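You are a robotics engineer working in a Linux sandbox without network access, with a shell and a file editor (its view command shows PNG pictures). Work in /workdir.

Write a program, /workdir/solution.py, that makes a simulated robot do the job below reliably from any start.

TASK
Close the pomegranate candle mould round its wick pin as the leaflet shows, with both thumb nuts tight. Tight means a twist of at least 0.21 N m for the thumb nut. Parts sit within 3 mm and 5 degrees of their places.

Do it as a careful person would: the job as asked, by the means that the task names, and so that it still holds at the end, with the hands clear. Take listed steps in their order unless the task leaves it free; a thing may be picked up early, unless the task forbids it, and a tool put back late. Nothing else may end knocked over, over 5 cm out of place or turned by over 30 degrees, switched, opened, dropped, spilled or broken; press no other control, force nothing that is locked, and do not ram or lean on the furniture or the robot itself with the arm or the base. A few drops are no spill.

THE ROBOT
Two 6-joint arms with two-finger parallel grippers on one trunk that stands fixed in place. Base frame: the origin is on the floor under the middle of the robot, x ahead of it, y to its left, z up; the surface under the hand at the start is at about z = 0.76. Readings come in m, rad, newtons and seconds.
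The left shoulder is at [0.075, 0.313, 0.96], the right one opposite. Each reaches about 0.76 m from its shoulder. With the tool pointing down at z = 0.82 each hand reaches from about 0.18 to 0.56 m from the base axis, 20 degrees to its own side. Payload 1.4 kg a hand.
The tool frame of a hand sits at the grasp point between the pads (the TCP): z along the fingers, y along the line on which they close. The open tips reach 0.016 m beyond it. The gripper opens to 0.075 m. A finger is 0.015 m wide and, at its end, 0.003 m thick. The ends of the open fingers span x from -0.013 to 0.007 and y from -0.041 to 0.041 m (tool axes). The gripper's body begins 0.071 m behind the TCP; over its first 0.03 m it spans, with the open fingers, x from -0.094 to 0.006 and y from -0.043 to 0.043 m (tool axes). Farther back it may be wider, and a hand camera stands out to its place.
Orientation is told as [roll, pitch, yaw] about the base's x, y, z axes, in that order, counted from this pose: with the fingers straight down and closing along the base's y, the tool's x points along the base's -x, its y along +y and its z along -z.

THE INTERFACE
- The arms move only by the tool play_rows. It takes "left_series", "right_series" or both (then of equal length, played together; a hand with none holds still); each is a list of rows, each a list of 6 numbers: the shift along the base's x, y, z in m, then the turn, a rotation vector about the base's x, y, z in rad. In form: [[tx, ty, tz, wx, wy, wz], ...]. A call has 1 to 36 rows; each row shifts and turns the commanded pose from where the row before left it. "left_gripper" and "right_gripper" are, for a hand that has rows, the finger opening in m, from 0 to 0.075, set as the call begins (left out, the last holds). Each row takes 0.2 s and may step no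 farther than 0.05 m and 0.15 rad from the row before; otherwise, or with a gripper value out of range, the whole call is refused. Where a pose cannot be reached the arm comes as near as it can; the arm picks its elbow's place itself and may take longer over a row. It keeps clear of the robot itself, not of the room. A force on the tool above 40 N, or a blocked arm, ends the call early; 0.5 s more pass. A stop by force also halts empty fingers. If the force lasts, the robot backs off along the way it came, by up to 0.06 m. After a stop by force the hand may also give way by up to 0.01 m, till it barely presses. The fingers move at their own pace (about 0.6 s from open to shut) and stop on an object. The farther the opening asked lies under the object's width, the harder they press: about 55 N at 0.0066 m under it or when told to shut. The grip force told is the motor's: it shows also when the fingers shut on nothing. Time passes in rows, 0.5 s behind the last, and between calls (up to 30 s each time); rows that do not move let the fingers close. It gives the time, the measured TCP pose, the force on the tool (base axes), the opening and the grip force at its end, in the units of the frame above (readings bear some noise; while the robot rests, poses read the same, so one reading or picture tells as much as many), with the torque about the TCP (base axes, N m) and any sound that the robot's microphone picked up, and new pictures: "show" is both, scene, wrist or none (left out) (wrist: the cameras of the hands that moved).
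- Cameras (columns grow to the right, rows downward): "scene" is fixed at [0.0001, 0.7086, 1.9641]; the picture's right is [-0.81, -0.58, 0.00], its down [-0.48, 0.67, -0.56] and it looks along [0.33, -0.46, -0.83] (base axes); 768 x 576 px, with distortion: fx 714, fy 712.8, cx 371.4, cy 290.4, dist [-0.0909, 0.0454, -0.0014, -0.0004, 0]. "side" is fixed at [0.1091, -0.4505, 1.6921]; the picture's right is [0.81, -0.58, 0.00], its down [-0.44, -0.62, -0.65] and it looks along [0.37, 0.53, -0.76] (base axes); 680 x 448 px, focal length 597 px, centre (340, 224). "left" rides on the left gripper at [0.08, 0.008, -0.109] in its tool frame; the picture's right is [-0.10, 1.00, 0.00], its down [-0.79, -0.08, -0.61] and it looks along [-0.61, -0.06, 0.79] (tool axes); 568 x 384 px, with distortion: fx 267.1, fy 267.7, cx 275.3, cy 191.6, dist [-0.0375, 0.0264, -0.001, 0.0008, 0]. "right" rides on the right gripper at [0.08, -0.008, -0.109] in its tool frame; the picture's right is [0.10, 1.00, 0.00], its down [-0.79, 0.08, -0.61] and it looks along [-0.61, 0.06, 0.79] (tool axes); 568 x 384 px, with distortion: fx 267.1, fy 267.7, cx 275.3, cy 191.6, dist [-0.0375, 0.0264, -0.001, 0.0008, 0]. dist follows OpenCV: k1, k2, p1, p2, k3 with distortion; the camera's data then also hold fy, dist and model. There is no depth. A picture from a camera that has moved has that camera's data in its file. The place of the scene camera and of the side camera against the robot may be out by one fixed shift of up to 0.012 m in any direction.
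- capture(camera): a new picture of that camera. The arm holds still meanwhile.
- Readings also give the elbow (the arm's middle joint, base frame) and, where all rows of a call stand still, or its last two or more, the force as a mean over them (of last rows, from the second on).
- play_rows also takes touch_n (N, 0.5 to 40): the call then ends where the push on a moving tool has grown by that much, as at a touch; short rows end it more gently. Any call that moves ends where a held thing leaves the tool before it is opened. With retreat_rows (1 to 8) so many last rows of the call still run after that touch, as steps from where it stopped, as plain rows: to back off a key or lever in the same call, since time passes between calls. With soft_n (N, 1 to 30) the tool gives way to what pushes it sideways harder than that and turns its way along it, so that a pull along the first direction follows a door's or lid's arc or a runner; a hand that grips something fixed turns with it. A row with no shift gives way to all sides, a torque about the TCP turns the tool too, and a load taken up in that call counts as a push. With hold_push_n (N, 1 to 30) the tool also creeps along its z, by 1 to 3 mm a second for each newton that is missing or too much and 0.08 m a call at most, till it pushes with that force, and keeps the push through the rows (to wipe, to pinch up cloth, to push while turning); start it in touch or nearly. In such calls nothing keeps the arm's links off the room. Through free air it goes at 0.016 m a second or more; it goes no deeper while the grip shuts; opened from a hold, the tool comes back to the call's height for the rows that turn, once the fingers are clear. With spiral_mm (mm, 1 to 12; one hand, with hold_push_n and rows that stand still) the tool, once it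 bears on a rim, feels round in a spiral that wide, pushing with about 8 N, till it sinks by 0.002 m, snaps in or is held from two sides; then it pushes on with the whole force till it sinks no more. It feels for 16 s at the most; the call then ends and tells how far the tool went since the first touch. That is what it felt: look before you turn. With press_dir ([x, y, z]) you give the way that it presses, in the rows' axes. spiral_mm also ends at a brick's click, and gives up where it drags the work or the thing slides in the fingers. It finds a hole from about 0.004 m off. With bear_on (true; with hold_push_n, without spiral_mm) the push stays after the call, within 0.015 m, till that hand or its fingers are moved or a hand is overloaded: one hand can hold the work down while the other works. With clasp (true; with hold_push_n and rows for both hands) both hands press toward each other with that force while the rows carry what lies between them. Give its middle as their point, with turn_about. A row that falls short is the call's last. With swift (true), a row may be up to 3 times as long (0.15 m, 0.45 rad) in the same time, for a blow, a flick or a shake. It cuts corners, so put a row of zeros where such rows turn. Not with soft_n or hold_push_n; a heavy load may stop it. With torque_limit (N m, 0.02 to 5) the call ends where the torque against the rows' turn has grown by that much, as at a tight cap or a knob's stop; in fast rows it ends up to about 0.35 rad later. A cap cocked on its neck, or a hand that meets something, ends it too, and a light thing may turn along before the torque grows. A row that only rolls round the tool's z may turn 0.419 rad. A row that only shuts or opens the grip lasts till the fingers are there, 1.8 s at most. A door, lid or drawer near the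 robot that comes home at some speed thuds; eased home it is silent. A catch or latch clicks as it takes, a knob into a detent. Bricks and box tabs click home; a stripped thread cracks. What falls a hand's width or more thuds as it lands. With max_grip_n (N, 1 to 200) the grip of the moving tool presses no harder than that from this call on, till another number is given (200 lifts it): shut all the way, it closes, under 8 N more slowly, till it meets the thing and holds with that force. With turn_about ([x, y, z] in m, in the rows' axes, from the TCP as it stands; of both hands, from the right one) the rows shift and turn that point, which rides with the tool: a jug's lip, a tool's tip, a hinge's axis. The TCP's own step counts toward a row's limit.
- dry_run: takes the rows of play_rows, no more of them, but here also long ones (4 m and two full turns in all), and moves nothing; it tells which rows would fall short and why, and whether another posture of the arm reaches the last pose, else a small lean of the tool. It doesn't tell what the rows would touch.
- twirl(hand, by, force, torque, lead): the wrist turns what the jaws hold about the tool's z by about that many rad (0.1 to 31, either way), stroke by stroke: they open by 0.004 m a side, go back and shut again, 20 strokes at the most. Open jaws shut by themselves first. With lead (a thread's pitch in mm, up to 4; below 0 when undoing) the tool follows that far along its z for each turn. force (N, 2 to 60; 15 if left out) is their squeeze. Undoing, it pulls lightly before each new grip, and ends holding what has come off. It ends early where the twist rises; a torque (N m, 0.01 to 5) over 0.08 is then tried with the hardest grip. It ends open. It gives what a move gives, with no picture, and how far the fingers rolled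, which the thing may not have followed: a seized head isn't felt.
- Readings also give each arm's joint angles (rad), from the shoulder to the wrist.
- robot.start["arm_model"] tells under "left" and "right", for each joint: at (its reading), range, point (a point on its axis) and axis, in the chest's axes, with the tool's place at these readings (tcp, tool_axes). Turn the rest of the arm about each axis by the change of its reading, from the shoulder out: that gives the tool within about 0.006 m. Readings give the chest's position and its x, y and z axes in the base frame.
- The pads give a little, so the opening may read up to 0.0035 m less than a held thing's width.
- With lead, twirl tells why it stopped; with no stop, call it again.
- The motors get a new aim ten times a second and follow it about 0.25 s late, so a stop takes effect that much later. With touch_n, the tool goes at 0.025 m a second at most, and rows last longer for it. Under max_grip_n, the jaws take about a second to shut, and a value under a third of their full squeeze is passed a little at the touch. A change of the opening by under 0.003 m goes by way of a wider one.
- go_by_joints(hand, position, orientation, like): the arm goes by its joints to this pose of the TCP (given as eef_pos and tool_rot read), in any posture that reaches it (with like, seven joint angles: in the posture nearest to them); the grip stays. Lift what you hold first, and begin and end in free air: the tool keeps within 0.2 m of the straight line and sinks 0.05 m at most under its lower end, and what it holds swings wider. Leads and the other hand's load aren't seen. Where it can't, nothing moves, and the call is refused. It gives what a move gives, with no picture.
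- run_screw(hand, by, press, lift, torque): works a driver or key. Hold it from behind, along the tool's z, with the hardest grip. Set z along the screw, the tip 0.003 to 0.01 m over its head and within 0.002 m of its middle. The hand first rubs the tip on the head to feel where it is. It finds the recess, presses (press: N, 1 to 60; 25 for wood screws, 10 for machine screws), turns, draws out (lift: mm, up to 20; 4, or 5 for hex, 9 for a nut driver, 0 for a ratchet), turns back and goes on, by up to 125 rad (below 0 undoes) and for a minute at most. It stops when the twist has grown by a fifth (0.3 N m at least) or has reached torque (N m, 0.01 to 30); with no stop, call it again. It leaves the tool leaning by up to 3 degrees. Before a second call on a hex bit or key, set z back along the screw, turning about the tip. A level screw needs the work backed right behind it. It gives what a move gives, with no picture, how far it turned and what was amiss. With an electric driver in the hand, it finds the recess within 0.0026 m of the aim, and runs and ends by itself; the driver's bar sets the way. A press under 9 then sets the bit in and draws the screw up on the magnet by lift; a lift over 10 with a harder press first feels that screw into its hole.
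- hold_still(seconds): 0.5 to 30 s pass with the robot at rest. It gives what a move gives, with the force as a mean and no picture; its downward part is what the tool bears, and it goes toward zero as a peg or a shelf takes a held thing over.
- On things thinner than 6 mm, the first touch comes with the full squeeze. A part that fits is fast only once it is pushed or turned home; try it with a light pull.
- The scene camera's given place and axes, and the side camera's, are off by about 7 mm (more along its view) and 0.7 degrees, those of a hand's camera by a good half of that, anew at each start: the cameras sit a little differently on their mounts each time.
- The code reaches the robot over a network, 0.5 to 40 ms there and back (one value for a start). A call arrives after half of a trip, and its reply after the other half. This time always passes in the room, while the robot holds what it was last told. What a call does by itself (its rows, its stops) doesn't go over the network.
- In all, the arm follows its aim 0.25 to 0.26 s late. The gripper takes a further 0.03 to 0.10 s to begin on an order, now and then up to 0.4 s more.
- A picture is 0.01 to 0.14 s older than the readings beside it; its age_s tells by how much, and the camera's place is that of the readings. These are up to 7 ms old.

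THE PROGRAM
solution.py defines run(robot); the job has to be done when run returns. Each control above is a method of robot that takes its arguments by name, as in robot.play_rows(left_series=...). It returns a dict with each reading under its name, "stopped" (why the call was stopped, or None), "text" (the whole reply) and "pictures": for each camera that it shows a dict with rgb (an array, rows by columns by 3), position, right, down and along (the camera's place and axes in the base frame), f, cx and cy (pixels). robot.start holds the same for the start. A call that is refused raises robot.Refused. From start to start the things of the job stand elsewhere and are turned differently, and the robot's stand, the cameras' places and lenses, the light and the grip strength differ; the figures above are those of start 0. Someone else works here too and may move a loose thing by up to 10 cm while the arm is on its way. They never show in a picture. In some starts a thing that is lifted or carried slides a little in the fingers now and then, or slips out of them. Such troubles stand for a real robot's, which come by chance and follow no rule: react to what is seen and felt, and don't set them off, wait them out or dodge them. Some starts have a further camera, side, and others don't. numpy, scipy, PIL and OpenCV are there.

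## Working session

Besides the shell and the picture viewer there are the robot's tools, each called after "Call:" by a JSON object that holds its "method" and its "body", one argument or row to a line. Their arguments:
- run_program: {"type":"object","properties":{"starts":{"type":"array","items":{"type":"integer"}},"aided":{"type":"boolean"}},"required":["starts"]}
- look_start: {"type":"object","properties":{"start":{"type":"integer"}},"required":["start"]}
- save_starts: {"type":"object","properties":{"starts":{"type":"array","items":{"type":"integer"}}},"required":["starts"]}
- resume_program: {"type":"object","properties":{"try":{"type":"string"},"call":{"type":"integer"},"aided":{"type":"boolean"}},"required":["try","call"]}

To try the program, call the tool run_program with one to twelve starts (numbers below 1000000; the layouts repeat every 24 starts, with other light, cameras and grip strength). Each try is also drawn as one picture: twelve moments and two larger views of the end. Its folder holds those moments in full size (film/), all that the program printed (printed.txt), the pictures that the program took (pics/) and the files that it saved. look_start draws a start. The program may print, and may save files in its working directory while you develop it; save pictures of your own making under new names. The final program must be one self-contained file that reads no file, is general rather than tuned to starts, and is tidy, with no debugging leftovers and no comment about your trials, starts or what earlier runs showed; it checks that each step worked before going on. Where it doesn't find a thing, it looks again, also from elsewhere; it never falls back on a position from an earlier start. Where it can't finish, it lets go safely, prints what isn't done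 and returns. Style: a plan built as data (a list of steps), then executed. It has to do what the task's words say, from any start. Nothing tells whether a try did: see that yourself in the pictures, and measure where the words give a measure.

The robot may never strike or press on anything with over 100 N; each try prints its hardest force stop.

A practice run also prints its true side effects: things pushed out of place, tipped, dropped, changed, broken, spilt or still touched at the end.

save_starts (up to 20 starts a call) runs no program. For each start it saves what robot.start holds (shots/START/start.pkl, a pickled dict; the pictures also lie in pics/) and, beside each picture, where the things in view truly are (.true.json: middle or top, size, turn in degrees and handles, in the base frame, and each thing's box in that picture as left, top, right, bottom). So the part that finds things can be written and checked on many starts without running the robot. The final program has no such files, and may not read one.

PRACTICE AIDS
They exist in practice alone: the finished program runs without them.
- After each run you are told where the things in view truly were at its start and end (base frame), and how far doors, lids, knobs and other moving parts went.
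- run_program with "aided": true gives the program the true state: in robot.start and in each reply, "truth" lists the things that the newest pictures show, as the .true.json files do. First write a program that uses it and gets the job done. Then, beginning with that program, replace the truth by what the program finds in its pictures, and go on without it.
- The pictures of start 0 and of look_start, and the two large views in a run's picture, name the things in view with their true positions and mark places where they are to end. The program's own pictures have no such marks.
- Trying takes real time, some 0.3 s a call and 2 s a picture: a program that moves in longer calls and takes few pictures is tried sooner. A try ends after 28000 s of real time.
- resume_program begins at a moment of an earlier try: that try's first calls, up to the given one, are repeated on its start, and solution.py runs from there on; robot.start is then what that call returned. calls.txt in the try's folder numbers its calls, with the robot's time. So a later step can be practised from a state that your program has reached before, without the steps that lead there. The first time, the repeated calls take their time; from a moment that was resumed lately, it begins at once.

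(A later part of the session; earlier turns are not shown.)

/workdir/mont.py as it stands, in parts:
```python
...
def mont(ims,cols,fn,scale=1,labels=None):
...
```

Call:
{"method": "run_program", "body": {
  "starts": [400,401,402,403,404,405,406,407,408,409,410,411]
}}

```text
start 400: the program ran to its end; ended at 1366 s after 720 calls; force stops 0; side effects: none; picture: runs/042_start400/film.png
truly, at the start (base frame, m): mould clamp plate middle [0.445, 0.031, 0.803], turned -108.0 degrees; lower mould half middle [0.44, 0.33, 0.786], turned 139.0 degrees; wick pin middle [0.558, 0.258, 0.816], turned -90.0 degrees; upper mould half middle [0.385, -0.173, 0.783], turned 158.0 degrees; thumb nut middle [0.615, -0.065, 0.769], turned 23.0 degrees; thumb nut middle [0.557, -0.286, 0.778], turned -76.0 degrees; sponge middle [0.225, -0.63, 0.776]; craft stick middle [0.47, 0.485, 0.761], turned -92.0 degrees; craft stick middle [0.483, 0.474, 0.761], turned -92.0 degrees; craft stick middle [0.497, 0.491, 0.761], turned -90.0 degrees; craft stick middle [0.512, 0.469, 0.761], turned -88.0 degrees; craft stick middle [0.537, 0.497, 0.761], turned -81.0 degrees; upper mould board middle [0.519, -0.251, 0.764], turned -92.0 degrees; trivet middle [0.45, -0.71, 0.769], turned -85.0 degrees; steel wax pitcher middle [0.613, -0.526, 0.808], turned 60.0 degrees; candle snuffer middle [0.257, -0.77, 0.775], turned 174.0 degrees
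truly, at the end (base frame, m): mould clamp plate middle [0.444, 0.031, 0.803], turned -108.0 degrees; lower mould half middle [0.445, 0.031, 0.791], turned -108.0 degrees; wick pin middle [0.446, 0.033, 0.818], turned -119.0 degrees; upper mould half middle [0.445, 0.032, 0.823], turned -108.0 degrees; thumb nut middle [0.459, 0.075, 0.847], turned -86.0 degrees; thumb nut middle [0.43, -0.013, 0.847], turned -147.0 degrees; craft stick middle [0.47, 0.485, 0.761], turned -92.0 degrees; craft stick middle [0.483, 0.474, 0.761], turned -92.0 degrees; sponge middle [0.225, -0.63, 0.776]; craft stick middle [0.497, 0.491, 0.761], turned -90.0 degrees; craft stick middle [0.512, 0.469, 0.761], turned -88.0 degrees; craft stick middle [0.537, 0.497, 0.761], turned -81.0 degrees; lower mould board middle [0.497, 0.258, 0.775], turned -90.0 degrees; upper mould board middle [0.519, -0.251, 0.764], turned -92.0 degrees; craft stick middle [0.582, 0.465, 0.761], turned -66.0 degrees; steel wax pitcher middle [0.613, -0.526, 0.808], turned 60.0 degrees
truly, parts that move: kitchen scale tare button slides from 0 (shut) to 2 (open) mm: -0 at the start, -0 to -0 on the way, -0 at the end; left hot plate heat dial turns from 210 (shut) to 0 (open) degrees: 210 at the start, 210 to 210 on the way, 210 at the end
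The wick pin stands within 3.0 degrees of upright.
To start the first thumb nut: the thumb nut slipped out of the fingers.
The thumb nut holds against 0.45 N m.
The thumb nut holds against 0.40 N m.
The thumb nut holds against 0.49 N m.
The wick pin stands within 1.5 degrees of upright.
The mould is closed and both thumb nuts are tight.

start 401: the program ran to its end; ended at 1143 s after 597 calls; force stops 0; side effects: none; picture: runs/042_start401/film.png
truly, at the start (base frame, m): mould clamp plate middle [0.447, 0.038, 0.803], turned -117.0 degrees; lower mould half middle [0.459, 0.37, 0.786], turned 7.0 degrees; wick pin middle [0.527, 0.327, 0.816], turned -86.0 degrees; upper mould half middle [0.49, -0.281, 0.784], turned -152.0 degrees; thumb nut middle [0.563, -0.183, 0.778], turned 18.0 degrees; thumb nut middle [0.624, -0.094, 0.778], turned 23.0 degrees; sponge middle [0.225, -0.58, 0.776]; craft stick middle [0.47, 0.535, 0.761], turned -92.0 degrees; craft stick middle [0.482, 0.524, 0.761], turned -91.0 degrees; craft stick middle [0.497, 0.541, 0.761], turned -90.0 degrees; lower mould board middle [0.467, 0.322, 0.775], turned -86.0 degrees; trivet middle [0.45, -0.66, 0.769], turned -85.0 degrees; craft stick middle [0.512, 0.519, 0.761], turned -88.0 degrees; candle snuffer middle [0.258, -0.72, 0.775], turned 174.0 degrees; craft stick middle [0.537, 0.547, 0.761], turned -81.0 degrees; steel wax pitcher middle [0.613, -0.476, 0.808], turned 60.0 degrees
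truly, at the end (base frame, m): mould clamp plate middle [0.445, 0.039, 0.803], turned -118.0 degrees; lower mould half middle [0.445, 0.038, 0.791], turned -118.0 degrees; wick pin middle [0.446, 0.037, 0.818], turned -126.0 degrees; upper mould half middle [0.446, 0.039, 0.823], turned -118.0 degrees; thumb nut middle [0.424, -0.002, 0.847], turned -52.0 degrees; thumb nut middle [0.467, 0.079, 0.847], turned -82.0 degrees; sponge middle [0.225, -0.58, 0.776]; lower mould board middle [0.467, 0.322, 0.775], turned -86.0 degrees; craft stick middle [0.47, 0.535, 0.761], turned -92.0 degrees; craft stick middle [0.482, 0.524, 0.761], turned -91.0 degrees; craft stick middle [0.497, 0.541, 0.761], turned -90.0 degrees; craft stick middle [0.512, 0.519, 0.761], turned -88.0 degrees; craft stick middle [0.537, 0.547, 0.761], turned -81.0 degrees; trivet middle [0.45, -0.66, 0.769], turned -85.0 degrees; candle snuffer middle [0.258, -0.72, 0.775], turned 174.0 degrees; steel wax pitcher middle [0.613, -0.476, 0.808], turned 60.0 degrees
truly, parts that move: left hot plate heat dial turns from 210 (shut) to 0 (open) degrees: 210 at the start, 210 to 210 on the way, 210 at the end
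The wick pin stands within 1.9 degrees of upright.
To start the second thumb nut: the thumb nut slipped out of the fingers.
The thumb nut holds against 0.46 N m.
The thumb nut holds against 0.39 N m.
The thumb nut holds against 0.44 N m.
The wick pin stands within 2.1 degrees of upright.
The mould is closed and both thumb nuts are tight.

start 402: the program ran to its end; ended at 1276 s after 666 calls; force stops 0; side effects: none; picture: runs/042_start402/film.png
truly, at the start (base frame, m): mould clamp plate middle [0.449, 0.112, 0.803], turned -69.0 degrees; lower mould half middle [0.376, 0.402, 0.786], turned -173.0 degrees; wick pin middle [0.529, 0.354, 0.816], turned -86.0 degrees; upper mould half middle [0.406, -0.087, 0.784], turned -105.0 degrees; thumb nut middle [0.633, -0.215, 0.778], turned 129.0 degrees; thumb nut middle [0.649, -0.133, 0.778], turned 19.0 degrees; sponge middle [0.225, -0.53, 0.776]; trivet middle [0.45, -0.61, 0.769], turned -85.0 degrees; candle snuffer middle [0.257, -0.67, 0.775], turned 174.0 degrees; lower mould board middle [0.469, 0.349, 0.775], turned -86.0 degrees; steel wax pitcher middle [0.613, -0.426, 0.808], turned 60.0 degrees; steel wax pitcher middle [0.599, -0.637, 0.808], turned 30.0 degrees; upper mould board middle [0.521, -0.131, 0.764], turned -84.0 degrees
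truly, at the end (base frame, m): mould clamp plate middle [0.449, 0.112, 0.803], turned -69.0 degrees; lower mould half middle [0.449, 0.113, 0.791], turned 111.0 degrees; wick pin middle [0.449, 0.113, 0.818], turned -107.0 degrees; upper mould half middle [0.45, 0.112, 0.823], turned -69.0 degrees; thumb nut middle [0.466, 0.069, 0.847], turned 32.0 degrees; thumb nut middle [0.432, 0.155, 0.847], turned -69.0 degrees; sponge middle [0.225, -0.53, 0.776]; lower mould board middle [0.469, 0.349, 0.775], turned -86.0 degrees; craft stick middle [0.47, 0.585, 0.761], turned -92.0 degrees; trivet middle [0.45, -0.61, 0.769], turned -85.0 degrees; craft stick middle [0.483, 0.574, 0.761], turned -92.0 degrees; candle snuffer middle [0.257, -0.67, 0.775], turned 174.0 degrees; craft stick middle [0.512, 0.569, 0.761], turned -88.0 degrees; craft stick middle [0.497, 0.591, 0.761], turned -90.0 degrees; craft stick middle [0.537, 0.597, 0.761], turned -81.0 degrees; steel wax pitcher middle [0.613, -0.426, 0.808], turned 60.0 degrees
truly, parts that move: left hot plate heat dial turns from 210 (shut) to 0 (open) degrees: 210 at the start, 210 to 210 on the way, 210 at the end; right hot plate heat dial turns from 210 (shut) to 0 (open) degrees: 210 at the start, 210 to 210 on the way, 210 at the end
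The wick pin stands within 2.7 degrees of upright.
The thumb nut holds against 0.40 N m.
The thumb nut holds against 0.51 N m.
The thumb nut holds against 0.42 N m.
The wick pin stands within 1.3 degrees of upright.
The mould is closed and both thumb nuts are tight.

start 403: the program ran to its end; ended at 1180 s after 616 calls; force stops 0; side effects: none; picture: runs/042_start403/film.png
truly, at the start (base frame, m): mould clamp plate middle [0.457, 0.02, 0.803], turned -84.0 degrees; lower mould half middle [0.417, 0.198, 0.786], turned 30.0 degrees; wick pin middle [0.595, 0.258, 0.816], turned -92.0 degrees; upper mould half middle [0.482, -0.179, 0.784], turned -112.0 degrees; thumb nut middle [0.506, -0.275, 0.778], turned 102.0 degrees; thumb nut middle [0.585, -0.274, 0.778], turned -161.0 degrees; sponge middle [0.225, -0.63, 0.776]; lower mould board middle [0.534, 0.259, 0.775], turned -92.0 degrees; candle snuffer middle [0.258, -0.77, 0.775], turned 174.0 degrees; trivet middle [0.45, -0.71, 0.769], turned -85.0 degrees; upper mould board middle [0.507, -0.266, 0.764], turned -91.0 degrees; steel wax pitcher middle [0.613, -0.526, 0.808], turned 60.0 degrees; craft stick middle [0.482, 0.474, 0.761], turned -91.0 degrees; craft stick middle [0.47, 0.485, 0.761], turned -92.0 degrees
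truly, at the end (base frame, m): mould clamp plate middle [0.457, 0.021, 0.803], turned -84.0 degrees; lower mould half middle [0.458, 0.021, 0.791], turned -84.0 degrees; wick pin middle [0.457, 0.021, 0.818], turned -120.0 degrees; upper mould half middle [0.458, 0.021, 0.823], turned -84.0 degrees; thumb nut middle [0.462, -0.025, 0.847], turned 18.0 degrees; thumb nut middle [0.452, 0.066, 0.847], turned 85.0 degrees; sponge middle [0.225, -0.63, 0.776]; craft stick middle [0.47, 0.485, 0.761], turned -92.0 degrees; craft stick middle [0.482, 0.474, 0.761], turned -91.0 degrees; craft stick middle [0.497, 0.491, 0.761], turned -90.0 degrees; craft stick middle [0.512, 0.469, 0.761], turned -88.0 degrees; upper mould board middle [0.507, -0.266, 0.764], turned -91.0 degrees; craft stick middle [0.537, 0.497, 0.761], turned -81.0 degrees; lower mould board middle [0.534, 0.259, 0.775], turned -92.0 degrees; craft stick middle [0.582, 0.465, 0.761], turned -66.0 degrees; steel wax pitcher middle [0.613, -0.526, 0.808], turned 60.0 degrees
truly, parts that move: left hot plate heat dial turns from 210 (shut) to 0 (open) degrees: 210 at the start, 210 to 210 on the way, 210 at the end; kitchen scale tare button slides from 0 (shut) to 2 (open) mm: -0 at the start, -0 to -0 on the way, -0 at the end
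The wick pin stands within 0.6 degrees of upright.
To start the first thumb nut: the thumb nut isn't where it was.
The thumb nut holds against 0.41 N m.
The thumb nut holds against 0.39 N m.
The thumb nut holds against 0.46 N m.
The wick pin stands within 0.4 degrees of upright.
The mould is closed and both thumb nuts are tight.

start 404: the program ran to its end; ended at 1211 s after 629 calls; force stops 0; side effects: none; picture: runs/042_start404/film.png
truly, at the start (base frame, m): mould clamp plate middle [0.428, -0.078, 0.803], turned -102.0 degrees; lower mould half middle [0.539, 0.086, 0.786], turned 30.0 degrees; wick pin middle [0.568, 0.18, 0.815], turned -84.0 degrees; upper mould half middle [0.417, -0.301, 0.784], turned 78.0 degrees; thumb nut middle [0.627, -0.172, 0.769], turned 71.0 degrees; thumb nut middle [0.607, -0.313, 0.778], turned 100.0 degrees; lower mould board middle [0.508, 0.173, 0.775], turned -84.0 degrees; upper mould board middle [0.515, -0.364, 0.764], turned -77.0 degrees
truly, at the end (base frame, m): mould clamp plate middle [0.427, -0.078, 0.803], turned -101.0 degrees; lower mould half middle [0.427, -0.078, 0.791], turned 79.0 degrees; wick pin middle [0.426, -0.077, 0.818], turned -118.0 degrees; upper mould half middle [0.428, -0.078, 0.823], turned -101.0 degrees; thumb nut middle [0.418, -0.123, 0.847], turned 118.0 degrees; thumb nut middle [0.436, -0.033, 0.847], turned -7.0 degrees; craft stick middle [0.47, 0.385, 0.761], turned -92.0 degrees; craft stick middle [0.483, 0.374, 0.761], turned -92.0 degrees; upper mould board middle [0.516, -0.365, 0.764], turned -77.0 degrees; craft stick middle [0.497, 0.391, 0.761], turned -90.0 degrees; craft stick middle [0.512, 0.369, 0.761], turned -88.0 degrees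; craft stick middle [0.537, 0.397, 0.761], turned -81.0 degrees; kitchen scale middle [0.25, 0.73, 0.769], turned -90.0 degrees; sponge middle [0.225, -0.73, 0.776]; craft stick middle [0.582, 0.365, 0.761], turned -66.0 degrees; wax pellet tub middle [0.445, 0.74, 0.815], turned -70.0 degrees
truly, parts that move: left hot plate heat dial turns from 210 (shut) to 0 (open) degrees: 210 at the start, 210 to 210 on the way, 210 at the end; desk fan speed dial turns from 0 (shut) to 120 (open) degrees: 0 at the start, 0 to 0 on the way, 0 at the end; kitchen scale tare button slides from 0 (shut) to 2 (open) mm: -0 at the start, -0 to -0 on the way, -0 at the end
The wick pin stands within 2.2 degrees of upright.
To start the first thumb nut: the thumb nut isn't where it was.
The thumb nut holds against 0.50 N m.
The thumb nut holds against 0.42 N m.
The thumb nut holds against 0.50 N m.
The wick pin stands within 1.6 degrees of upright.
The mould is closed and both thumb nuts are tight.

start 405: the program ran to its end; ended at 1663 s after 884 calls; force stops 0; side effects: none; picture: runs/042_start405/film.png
truly, at the start (base frame, m): mould clamp plate middle [0.456, 0.106, 0.803], turned -90.0 degrees; lower mould half middle [0.435, 0.383, 0.786], turned -157.0 degrees; wick pin middle [0.59, 0.326, 0.816], turned -93.0 degrees; upper mould half middle [0.431, -0.275, 0.784], turned 133.0 degrees; thumb nut middle [0.533, -0.233, 0.778], turned 50.0 degrees; thumb nut middle [0.636, 0.016, 0.769], turned -166.0 degrees; craft stick middle [0.47, 0.535, 0.761], turned -92.0 degrees; craft stick middle [0.482, 0.524, 0.761], turned -91.0 degrees; craft stick middle [0.497, 0.541, 0.761], turned -90.0 degrees; craft stick middle [0.512, 0.519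, 0.761], turned -88.0 degrees; upper mould board middle [0.521, -0.207, 0.764], turned -84.0 degrees; craft stick middle [0.537, 0.547, 0.761], turned -81.0 degrees; lower mould board middle [0.529, 0.328, 0.775], turned -93.0 degrees; craft stick middle [0.582, 0.515, 0.761], turned -66.0 degrees; kitchen scale middle [0.25, 0.88, 0.769], turned -90.0 degrees
truly, at the end (base frame, m): mould clamp plate middle [0.456, 0.106, 0.803], turned -90.0 degrees; lower mould half middle [0.456, 0.106, 0.791], turned 90.0 degrees; wick pin middle [0.458, 0.104, 0.818], turned -76.0 degrees; upper mould half middle [0.456, 0.106, 0.823], turned -90.0 degrees; thumb nut middle [0.455, 0.06, 0.847], turned -48.0 degrees; thumb nut middle [0.456, 0.152, 0.847], turned 127.0 degrees; sponge middle [0.225, -0.58, 0.776]; craft stick middle [0.47, 0.535, 0.761], turned -92.0 degrees; craft stick middle [0.482, 0.524, 0.761], turned -91.0 degrees; craft stick middle [0.497, 0.541, 0.761], turned -90.0 degrees; craft stick middle [0.512, 0.519, 0.761], turned -88.0 degrees; lower mould board middle [0.529, 0.328, 0.775], turned -93.0 degrees; craft stick middle [0.537, 0.547, 0.761], turned -81.0 degrees; trivet middle [0.45, -0.66, 0.769], turned -85.0 degrees; candle snuffer middle [0.258, -0.72, 0.775], turned 174.0 degrees; craft stick middle [0.582, 0.515, 0.761], turned -66.0 degrees
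truly, parts that move: left hot plate heat dial turns from 210 (shut) to 0 (open) degrees: 210 at the start, 210 to 210 on the way, 210 at the end
The wick pin stands within 2.1 degrees of upright.
To start the first thumb nut: the thumb nut isn't where it was.
To start the second thumb nut: the thumb nut slipped out of the fingers.
To start the second thumb nut: the thumb nut slipped out of the fingers.
To start the second thumb nut: the thumb nut slipped out of the fingers.
To start the second thumb nut: the thumb nut is nowhere to be seen.
The thumb nut holds against 0.40 N m.
The thumb nut holds against 0.45 N m.
The thumb nut holds against 0.40 N m.
The wick pin stands within 2.7 degrees of upright.
The mould is closed and both thumb nuts are tight.

start 406: the program ran to its end; ended at 1362 s after 755 calls; force stops 0; side effects: none; picture: runs/042_start406/film.png
truly, at the start (base frame, m): mould clamp plate middle [0.454, -0.119, 0.803], turned -63.0 degrees; lower mould half middle [0.442, 0.226, 0.786], turned -161.0 degrees; wick pin middle [0.493, 0.161, 0.816], turned -85.0 degrees; upper mould half middle [0.449, -0.4, 0.784], turned -162.0 degrees; thumb nut middle [0.672, -0.212, 0.769], turned -121.0 degrees; thumb nut middle [0.599, -0.346, 0.778], turned -64.0 degrees; craft stick middle [0.47, 0.385, 0.761], turned -92.0 degrees; craft stick middle [0.483, 0.374, 0.761], turned -92.0 degrees; craft stick middle [0.497, 0.391, 0.761], turned -90.0 degrees; craft stick middle [0.512, 0.369, 0.761], turned -88.0 degrees; craft stick middle [0.537, 0.397, 0.761], turned -81.0 degrees; upper mould board middle [0.51, -0.34, 0.764], turned -90.0 degrees; kitchen scale middle [0.25, 0.73, 0.769], turned -90.0 degrees; craft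 stick middle [0.582, 0.365, 0.761], turned -66.0 degrees; wax pellet tub middle [0.445, 0.74, 0.815], turned -70.0 degrees; lower mould board middle [0.432, 0.155, 0.775], turned -85.0 degrees
truly, at the end (base frame, m): mould clamp plate middle [0.454, -0.119, 0.803], turned -64.0 degrees; lower mould half middle [0.454, -0.119, 0.791], turned 116.0 degrees; wick pin middle [0.454, -0.12, 0.818], turned -55.0 degrees; upper mould half middle [0.454, -0.119, 0.823], turned -64.0 degrees; thumb nut middle [0.434, -0.077, 0.847], turned -124.0 degrees; thumb nut middle [0.474, -0.16, 0.847], turned -172.0 degrees; craft stick middle [0.47, 0.385, 0.761], turned -92.0 degrees; craft stick middle [0.483, 0.374, 0.761], turned -92.0 degrees; craft stick middle [0.497, 0.391, 0.761], turned -90.0 degrees; upper mould board middle [0.51, -0.34, 0.764], turned -90.0 degrees; craft stick middle [0.512, 0.369, 0.761], turned -88.0 degrees; craft stick middle [0.537, 0.397, 0.761], turned -81.0 degrees; kitchen scale tare button middle [0.164, 0.675, 0.779], slid to -0.0 (shut 0.0, open 0.002); kitchen scale middle [0.25, 0.73, 0.769], turned -90.0 degrees; lower mould board middle [0.432, 0.155, 0.775], turned -85.0 degrees; sponge middle [0.225, -0.73, 0.776]
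truly, parts that move: kitchen scale tare button slides from 0 (shut) to 2 (open) mm: -0 at the start, -0 to -0 on the way, -0 at the end; left hot plate heat dial turns from 210 (shut) to 0 (open) degrees: 210 at the start, 210 to 210 on the way, 210 at the end
The wick pin stands within 2.4 degrees of upright.
To start the first thumb nut: the thumb nut isn't where it was.
The thumb nut holds against 0.45 N m.
The thumb nut holds against 0.44 N m.
The thumb nut holds against 0.39 N m.
The wick pin stands within 1.4 degrees of upright.
The mould is closed and both thumb nuts are tight.

start 407: the program ran to its end; ended at 1393 s after 744 calls; force stops 0; side effects: none; picture: runs/042_start407/film.png
truly, at the start (base frame, m): mould clamp plate middle [0.432, 0.135, 0.803], turned -97.0 degrees; lower mould half middle [0.4, 0.322, 0.786], turned 68.0 degrees; wick pin middle [0.556, 0.351, 0.816], turned -94.0 degrees; upper mould half middle [0.488, -0.239, 0.784], turned 11.0 degrees; thumb nut middle [0.599, 0.042, 0.769], turned 44.0 degrees; thumb nut middle [0.63, -0.104, 0.778], turned -18.0 degrees; sponge middle [0.225, -0.53, 0.776]; lower mould board middle [0.495, 0.354, 0.775], turned -94.0 degrees; trivet middle [0.45, -0.61, 0.769], turned -85.0 degrees; candle snuffer middle [0.258, -0.67, 0.775], turned 174.0 degrees; craft stick middle [0.482, 0.574, 0.761], turned -91.0 degrees; steel wax pitcher middle [0.613, -0.426, 0.808], turned 60.0 degrees; craft stick middle [0.47, 0.585, 0.761], turned -92.0 degrees; craft stick middle [0.512, 0.569, 0.761], turned -88.0 degrees; craft stick middle [0.497, 0.591, 0.761], turned -90.0 degrees; upper mould board middle [0.515, -0.142, 0.764], turned -87.0 degrees
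truly, at the end (base frame, m): mould clamp plate middle [0.431, 0.136, 0.803], turned -98.0 degrees; lower mould half middle [0.431, 0.135, 0.791], turned -99.0 degrees; wick pin middle [0.431, 0.137, 0.818], turned -128.0 degrees; upper mould half middle [0.431, 0.136, 0.823], turned -98.0 degrees; thumb nut middle [0.424, 0.09, 0.847], turned -40.0 degrees; thumb nut middle [0.437, 0.181, 0.847], turned 89.0 degrees; sponge middle [0.225, -0.53, 0.776]; lower mould board middle [0.495, 0.354, 0.775], turned -94.0 degrees; candle snuffer middle [0.258, -0.67, 0.775], turned 174.0 degrees; trivet middle [0.45, -0.61, 0.769], turned -85.0 degrees; craft stick middle [0.47, 0.585, 0.761], turned -92.0 degrees; craft stick middle [0.482, 0.574, 0.761], turned -91.0 degrees; craft stick middle [0.512, 0.569, 0.761], turned -88.0 degrees; craft stick middle [0.497, 0.591, 0.761], turned -90.0 degrees; craft stick middle [0.537, 0.597, 0.761], turned -81.0 degrees; steel wax pitcher middle [0.613, -0.426, 0.808], turned 60.0 degrees
truly, parts that move: left hot plate heat dial turns from 210 (shut) to 0 (open) degrees: 210 at the start, 210 to 210 on the way, 210 at the end; right hot plate heat dial turns from 210 (shut) to 0 (open) degrees: 210 at the start, 210 to 210 on the way, 210 at the end
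The wick pin stands within 2.6 degrees of upright.
The thumb nut holds against 0.40 N m.
The thumb nut holds against 0.42 N m.
The thumb nut holds against 0.55 N m.
The wick pin stands within 2.6 degrees of upright.
The mould is closed and both thumb nuts are tight.

start 408: the program ran to its end; ended at 642 s after 366 calls; force stops 0; side effects: none; picture: runs/042_start408/film.png
truly, at the start (base frame, m): mould clamp plate middle [0.455, 0.072, 0.803], turned -72.0 degrees; lower mould half middle [0.559, 0.291, 0.786], turned 146.0 degrees; wick pin middle [0.55, 0.372, 0.816], turned -90.0 degrees; upper mould half middle [0.475, -0.09, 0.784], turned 172.0 degrees; thumb nut middle [0.561, -0.244, 0.778], turned -61.0 degrees; thumb nut middle [0.635, -0.217, 0.778], turned -33.0 degrees; sponge middle [0.225, -0.53, 0.776]; candle snuffer middle [0.258, -0.67, 0.775], turned 174.0 degrees; trivet middle [0.45, -0.61, 0.769], turned -85.0 degrees; craft stick middle [0.47, 0.585, 0.761], turned -92.0 degrees; craft stick middle [0.482, 0.574, 0.761], turned -91.0 degrees; lower mould board middle [0.489, 0.371, 0.775], turned -89.0 degrees; craft stick middle [0.497, 0.591, 0.761], turned -90.0 degrees; craft stick middle [0.512, 0.569, 0.761], turned -88.0 degrees; steel wax pitcher middle [0.613, -0.426, 0.808], turned 60.0 degrees; craft stick middle [0.537, 0.597, 0.761], turned -81.0 degrees
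truly, at the end (base frame, m): mould clamp plate middle [0.455, 0.072, 0.803], turned -72.0 degrees; lower mould half middle [0.455, 0.073, 0.791], turned 108.0 degrees; wick pin middle [0.478, 0.063, 0.809], turned 66.0 degrees; upper mould half middle [0.475, -0.09, 0.784], turned 172.0 degrees; thumb nut middle [0.561, -0.244, 0.778], turned -61.0 degrees; thumb nut middle [0.635, -0.217, 0.778], turned -33.0 degrees; sponge middle [0.225, -0.53, 0.776]; lower mould board middle [0.489, 0.371, 0.775], turned -89.0 degrees; trivet middle [0.45, -0.61, 0.769], turned -85.0 degrees; craft stick middle [0.47, 0.585, 0.761], turned -92.0 degrees; candle snuffer middle [0.258, -0.67, 0.775], turned 174.0 degrees; craft stick middle [0.482, 0.574, 0.761], turned -91.0 degrees; craft stick middle [0.512, 0.569, 0.761], turned -88.0 degrees; craft stick middle [0.497, 0.591, 0.761], turned -90.0 degrees; steel wax pitcher middle [0.613, -0.426, 0.808], turned 60.0 degrees; craft stick middle [0.537, 0.597, 0.761], turned -81.0 degrees
truly, parts that move: left hot plate heat dial turns from 210 (shut) to 0 (open) degrees: 210 at the start, 210 to 210 on the way, 210 at the end; right hot plate heat dial turns from 210 (shut) to 0 (open) degrees: 210 at the start, 210 to 210 on the way, 210 at the end
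To stand the wick pin in the lower half: the wick pin isn't in the mould.
To stand the wick pin in the lower half: the wick pin isn't where it was.
To stand the wick pin in the lower half: the wick pin isn't where it was.
To stand the wick pin in the lower half: the wick pin isn't where it was.
To stand the wick pin in the lower half: the wick pin isn't where it was.
To stand the wick pin in the lower half: the wick pin isn't where it was.
To stand the wick pin in the lower half: the wick pin isn't where it was.
To stand the wick pin in the lower half: the wick pin isn't where it was.
Not done: stand the wick pin in the lower half; close the mould with the upper half; start the first thumb nut; start the second thumb nut; tighten the first thumb nut; tighten the second thumb nut; make sure that the first thumb nut is still tight; leave the wick pin upright.

start 409: the program ran to its end; ended at 1462 s after 779 calls; force stops 0; side effects: none; picture: runs/042_start409/film.png
truly, at the start (base frame, m): mould clamp plate middle [0.447, 0.057, 0.803], turned 179.0 degrees; lower mould half middle [0.437, 0.326, 0.786], turned 20.0 degrees; wick pin middle [0.543, 0.264, 0.816], turned -98.0 degrees; upper mould half middle [0.435, -0.146, 0.784], turned 59.0 degrees; thumb nut middle [0.649, -0.332, 0.769], turned -65.0 degrees; thumb nut middle [0.617, -0.204, 0.778], turned 155.0 degrees; sponge middle [0.225, -0.63, 0.776]; craft stick middle [0.47, 0.485, 0.761], turned -92.0 degrees; craft stick middle [0.483, 0.474, 0.761], turned -92.0 degrees; craft stick middle [0.497, 0.491, 0.761], turned -90.0 degrees; craft stick middle [0.512, 0.469, 0.761], turned -88.0 degrees; craft stick middle [0.537, 0.497, 0.761], turned -81.0 degrees;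 candle snuffer middle [0.257, -0.77, 0.775], turned 174.0 degrees; trivet middle [0.45, -0.71, 0.769], turned -85.0 degrees; lower mould board middle [0.483, 0.272, 0.775], turned -98.0 degrees; craft stick middle [0.582, 0.465, 0.761], turned -66.0 degrees
truly, at the end (base frame, m): mould clamp plate middle [0.447, 0.058, 0.803], turned 179.0 degrees; lower mould half middle [0.448, 0.058, 0.791], turned -1.0 degrees; wick pin middle [0.446, 0.058, 0.818], turned -117.0 degrees; upper mould half middle [0.447, 0.058, 0.823], turned 179.0 degrees; thumb nut middle [0.493, 0.057, 0.847], turned -153.0 degrees; thumb nut middle [0.401, 0.058, 0.847], turned 86.0 degrees; craft stick middle [0.47, 0.485, 0.761], turned -92.0 degrees; sponge middle [0.225, -0.63, 0.776]; craft stick middle [0.483, 0.474, 0.761], turned -92.0 degrees; craft stick middle [0.497, 0.491, 0.761], turned -90.0 degrees; craft stick middle [0.512, 0.469, 0.761], turned -88.0 degrees; lower mould board middle [0.483, 0.272, 0.775], turned -98.0 degrees; craft stick middle [0.537, 0.497, 0.761], turned -81.0 degrees; upper mould board middle [0.51, -0.24, 0.764], turned -90.0 degrees; craft stick middle [0.582, 0.465, 0.761], turned -66.0 degrees; trivet middle [0.45, -0.71, 0.769], turned -85.0 degrees
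truly, parts that move: left hot plate heat dial turns from 210 (shut) to 0 (open) degrees: 210 at the start, 210 to 210 on the way, 210 at the end; kitchen scale tare button slides from 0 (shut) to 2 (open) mm: -0 at the start, -0 to -0 on the way, -0 at the end
The wick pin stands within 2.3 degrees of upright.
To close the mould with the upper half: the upper mould half isn't where it was.
The thumb nut holds against 0.44 N m.
The thumb nut holds against 0.40 N m.
The thumb nut holds against 0.51 N m.
The wick pin stands within 2.2 degrees of upright.
The mould is closed and both thumb nuts are tight.

start 410: the program ran to its end; ended at 1241 s after 646 calls; force stops 0; side effects: none; picture: runs/042_start410/film.png
truly, at the start (base frame, m): mould clamp plate middle [0.474, 0.041, 0.803], turned -82.0 degrees; lower mould half middle [0.381, 0.225, 0.786], turned 105.0 degrees; wick pin middle [0.532, 0.277, 0.816], turned -92.0 degrees; upper mould half middle [0.422, -0.219, 0.784], turned -155.0 degrees; thumb nut middle [0.644, -0.328, 0.778], turned -91.0 degrees; thumb nut middle [0.546, -0.103, 0.769], turned -114.0 degrees; sponge middle [0.225, -0.63, 0.776]; craft stick middle [0.47, 0.485, 0.761], turned -92.0 degrees; craft stick middle [0.482, 0.474, 0.761], turned -91.0 degrees; craft stick middle [0.497, 0.491, 0.761], turned -90.0 degrees; craft stick middle [0.512, 0.469, 0.761], turned -88.0 degrees; candle snuffer middle [0.258, -0.77, 0.775], turned 174.0 degrees; trivet middle [0.45, -0.71, 0.769], turned -85.0 degrees; craft stick middle [0.537, 0.497, 0.761], turned -81.0 degrees; lower mould board middle [0.472, 0.278, 0.775], turned -92.0 degrees; upper mould board middle [0.534, -0.267, 0.764], turned -91.0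 degrees
truly, at the end (base frame, m): mould clamp plate middle [0.474, 0.041, 0.803], turned -83.0 degrees; lower mould half middle [0.474, 0.042, 0.791], turned 98.0 degrees; wick pin middle [0.473, 0.041, 0.818], turned -132.0 degrees; upper mould half middle [0.473, 0.041, 0.823], turned -82.0 degrees; thumb nut middle [0.468, 0.087, 0.847], turned -179.0 degrees; thumb nut middle [0.48, -0.004, 0.847], turned 109.0 degrees; craft stick middle [0.47, 0.485, 0.761], turned -92.0 degrees; craft stick middle [0.482, 0.474, 0.761], turned -91.0 degrees; sponge middle [0.225, -0.63, 0.776]; craft stick middle [0.497, 0.491, 0.761], turned -90.0 degrees; lower mould board middle [0.472, 0.278, 0.775], turned -92.0 degrees; craft stick middle [0.512, 0.469, 0.761], turned -88.0 degrees; craft stick middle [0.537, 0.497, 0.761], turned -81.0 degrees; upper mould board middle [0.534, -0.267, 0.764], turned -91.0 degrees; craft stick middle [0.582, 0.465, 0.761], turned -66.0 degrees; steel wax pitcher middle [0.613, -0.526, 0.808], turned 60.0 degrees
truly, parts that move: left hot plate heat dial turns from 210 (shut) to 0 (open) degrees: 210 at the start, 210 to 210 on the way, 210 at the end; kitchen scale tare button slides from 0 (shut) to 2 (open) mm: -0 at the start, -0 to -0 on the way, -0 at the end
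The wick pin stands within 1.7 degrees of upright.
To close the mould with the upper half: the upper mould half slipped out of the fingers.
The thumb nut holds against 0.42 N m.
The thumb nut holds against 0.39 N m.
The thumb nut holds against 0.39 N m.
The wick pin stands within 1.8 degrees of upright.
The mould is closed and both thumb nuts are tight.

start 411: the program ran to its end; ended at 1184 s after 608 calls; force stops 0; side effects: none; picture: runs/042_start411/film.png
truly, at the start (base frame, m): mould clamp plate middle [0.455, 0.069, 0.803], turned -92.0 degrees; lower mould half middle [0.406, 0.265, 0.786], turned -16.0 degrees; wick pin middle [0.573, 0.321, 0.816], turned -77.0 degrees; upper mould half middle [0.482, -0.105, 0.784], turned -56.0 degrees; thumb nut middle [0.574, -0.287, 0.778], turned 34.0 degrees; thumb nut middle [0.507, -0.228, 0.778], turned -101.0 degrees; sponge middle [0.225, -0.58, 0.776]; lower mould board middle [0.514, 0.306, 0.775], turned -77.0 degrees; trivet middle [0.45, -0.66, 0.769], turned -85.0 degrees; candle snuffer middle [0.257, -0.72, 0.775], turned 174.0 degrees; steel wax pitcher middle [0.613, -0.476, 0.808], turned 60.0 degrees; upper mould board middle [0.513, -0.211, 0.764], turned -103.0 degrees
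truly, at the end (base frame, m): mould clamp plate middle [0.456, 0.069, 0.803], turned -92.0 degrees; lower mould half middle [0.456, 0.069, 0.791], turned -92.0 degrees; wick pin middle [0.455, 0.07, 0.818], turned -111.0 degrees; upper mould half middle [0.456, 0.07, 0.823], turned -92.0 degrees; thumb nut middle [0.458, 0.115, 0.847], turned -102.0 degrees; thumb nut middle [0.454, 0.024, 0.847], turned 87.0 degrees; sponge middle [0.225, -0.58, 0.776]; craft stick middle [0.47, 0.535, 0.761], turned -92.0 degrees; craft stick middle [0.483, 0.524, 0.761], turned -92.0 degrees; craft stick middle [0.497, 0.541, 0.761], turned -90.0 degrees; craft stick middle [0.512, 0.519, 0.761], turned -88.0 degrees; lower mould board middle [0.514, 0.307, 0.775], turned -77.0 degrees; craft stick middle [0.537, 0.547, 0.761], turned -81.0 degrees; trivet middle [0.45, -0.66, 0.769], turned -85.0 degrees; upper mould board middle [0.513, -0.211, 0.764], turned -103.0 degrees; steel wax pitcher middle [0.613, -0.476, 0.808], turned 60.0 degrees
truly, parts that move: left hot plate heat dial turns from 210 (shut) to 0 (open) degrees: 210 at the start, 210 to 210 on the way, 210 at the end
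The wick pin stands within 1.6 degrees of upright.
The thumb nut holds against 0.41 N m.
The thumb nut holds against 0.43 N m.
The thumb nut holds against 0.44 N m.
The wick pin stands within 2.0 degrees of upright.
The mould is closed and both thumb nuts are tight.
```

View /workdir/runs/042_start408/film.png

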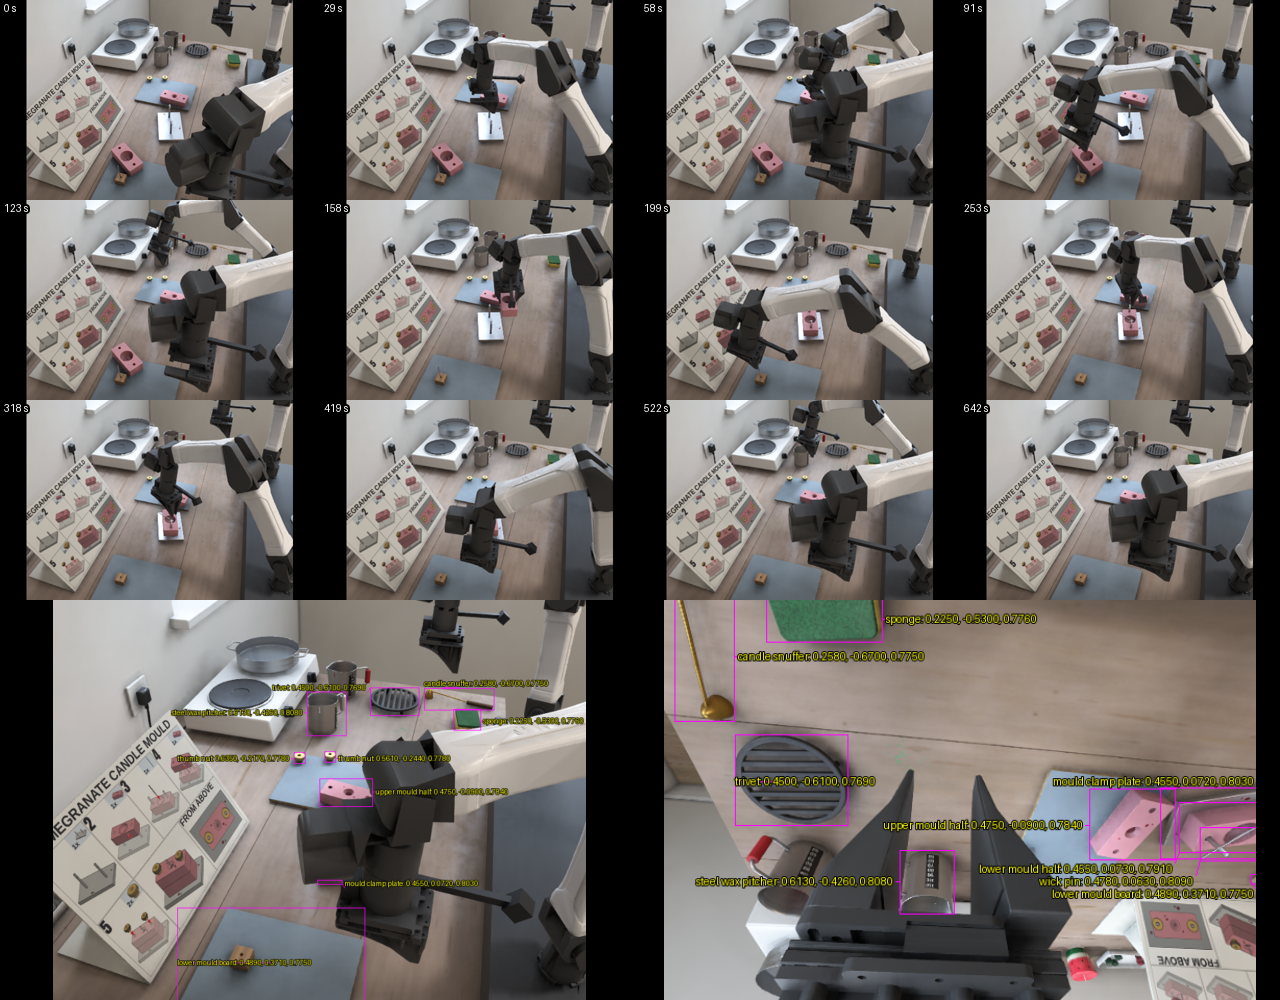

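```bash
cd /workdir; ls runs/042_start408/pics | tr '\n' ' ' | sed 's/[0-9_a-z]*.json //g'; echo; sed -n '120,200p' runs/042_start408/calls.txt | cut -c1-150; cat mont.py
```

```text
000_left.png 000_right.png 000_scene.png 000_side.png 001_left.png 002_right.png 006_left.png 010_left.png 014_left.png 018_left.png 021_left.png 025_left.png 031_right.png 035_right.png 039_right.png 043_right.png 046_right.png 050_right.png 055_left.png 059_left.png 063_left.png 066_left.png 071_right.png 075_right.png 079_right.png 082_right.png 087_left.png 091_left.png 094_left.png 103_left.png 107_left.png 112_left.png 125_left.png 129_left.png 132_left.png 136_left.png 139_left.png 149_left.png 152_left.png 158_left.png 170_left.png 173_left.png 177_left.png 180_left.png 183_left.png 187_left.png 190_left.png 193_left.png 196_left.png 200_left.png 203_left.png 206_left.png 209_left.png 213_left.png 216_left.png 219_left.png 223_left.png 227_right.png 230_right.png 234_right.png 237_right.png 240_right.png 245_left.png 248_left.png 251_left.png 254_left.png 258_left.png 261_left.png 265_right.png 269_right.png 272_right.png 275_right.png 278_right.png 283_left.png 287_right.png 290_right.png 293_right.png 297_right.png 300_right.png 305_right.png 308_right.png 312_right.png 315_right.png 318_right.png 323_right.png 326_right.png 330_right.png 333_right.png 336_right.png 341_right.png 345_right.png 348_right.png 351_right.png 354_right.png 360_right.png 363_right.png 366_right.png 369_right.png 372_right.png 378_right.png 381_right.png 384_right.png 387_right.png 390_right.png 395_right.png 399_right.png 402_right.png 405_right.png 408_right.png 
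120 213.8 s play_rows
121 214.6 s play_rows
122 215.3 s play_rows
123 215.3 s capture
124 219.8 s play_rows
125 220.6 s play_rows
126 220.6 s capture
127 222.9 s play_rows
128 223.6 s play_rows
129 225.6 s play_rows
130 226.3 s play_rows
131 226.3 s capture
132 230.5 s play_rows
133 231.2 s play_rows
134 232.8 s play_rows
135 235.3 s play_rows
136 236.6 s play_rows
137 237.9 s play_rows
138 239.5 s play_rows
139 241.6 s play_rows
140 245.2 s play_rows
141 245.9 s play_rows
142 245.9 s capture
143 248.9 s play_rows
144 249.6 s play_rows
145 249.7 s capture
146 252.8 s play_rows
147 253.5 s play_rows
148 253.6 s capture
149 256.5 s play_rows
150 257.3 s play_rows
151 257.3 s capture
152 262.7 s play_rows
153 263.4 s play_rows
154 263.4 s capture
155 266.4 s play_rows
156 267.1 s play_rows
157 267.1 s capture
158 270.3 s play_rows
159 271.0 s play_rows
160 271.0 s capture
161 274.0 s play_rows
162 274.8 s play_rows
163 274.8 s capture
164 278.4 s play_rows
165 279.1 s play_rows
166 279.1 s capture
167 282.7 s play_rows
168 283.4 s play_rows
169 283.4 s capture
170 286.9 s play_rows
171 287.7 s play_rows
172 287.7 s capture
173 292.5 s play_rows
174 293.2 s play_rows
175 293.2 s capture
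176 296.8 s play_rows
177 297.5 s play_rows
178 297.5 s capture
179 301.4 s play_rows
180 302.1 s play_rows
181 302.1 s capture
182 307.3 s play_rows
183 308.0 s play_rows
184 308.0 s capture
185 312.4 s play_rows
186 313.1 s play_rows
187 313.2 s capture
188 317.0 s play_rows
189 317.7 s play_rows
190 317.7 s capture
191 323.5 s play_rows
192 328.3 s play_rows
193 329.1 s play_rows
194 329.1 s capture
195 332.5 s play_rows
196 333.2 s play_rows
197 333.2 s capture
198 336.8 s play_rows
199 337.5 s play_rows
200 337.6 s capture
import cv2,numpy as np
def mont(ims,cols,fn,scale=1,labels=None):
    ims=[cv2.resize(np.ascontiguousarray(i),None,fx=scale,fy=scale,interpolation=cv2.INTER_CUBIC if scale>1 else cv2.INTER_AREA) for i in ims]
    H=max(i.shape[0] for i in ims);W=max(i.shape[1] for i in ims)
    rows=(len(ims)+cols-1)//cols; out=np.zeros((rows*H,cols*W,3),np.uint8)
    for k,i in enumerate(ims):
        y,x=k//cols*H,k%cols*W; out[y:y+i.shape[0],x:x+i.shape[1]]=i[...,::-1]
        cv2.putText(out,str(labels[k] if labels else k),(x+3,y+14),0,0.5,(0,255,255),1)
    cv2.imwrite(fn,out)
```

```bash
cd /workdir; cat > mp.py <<'E'
import sys,glob,cv2
from mont import mont
run,cols,scale=sys.argv[1],int(sys.argv[2]),float(sys.argv[3]); tags=sys.argv[4:]
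fs=[glob.glob(f'runs/{run}/pics/{t}_*.png')[0] for t in tags]
mont([cv2.imread(f)[::-1,::-1,::-1] for f in fs],cols,'v/a.png',scale,tags)
E
python3 mp.py 042_start408 3 0.9 132 136 139 149 152 158 170 173 177
```

```text
(no output)
```

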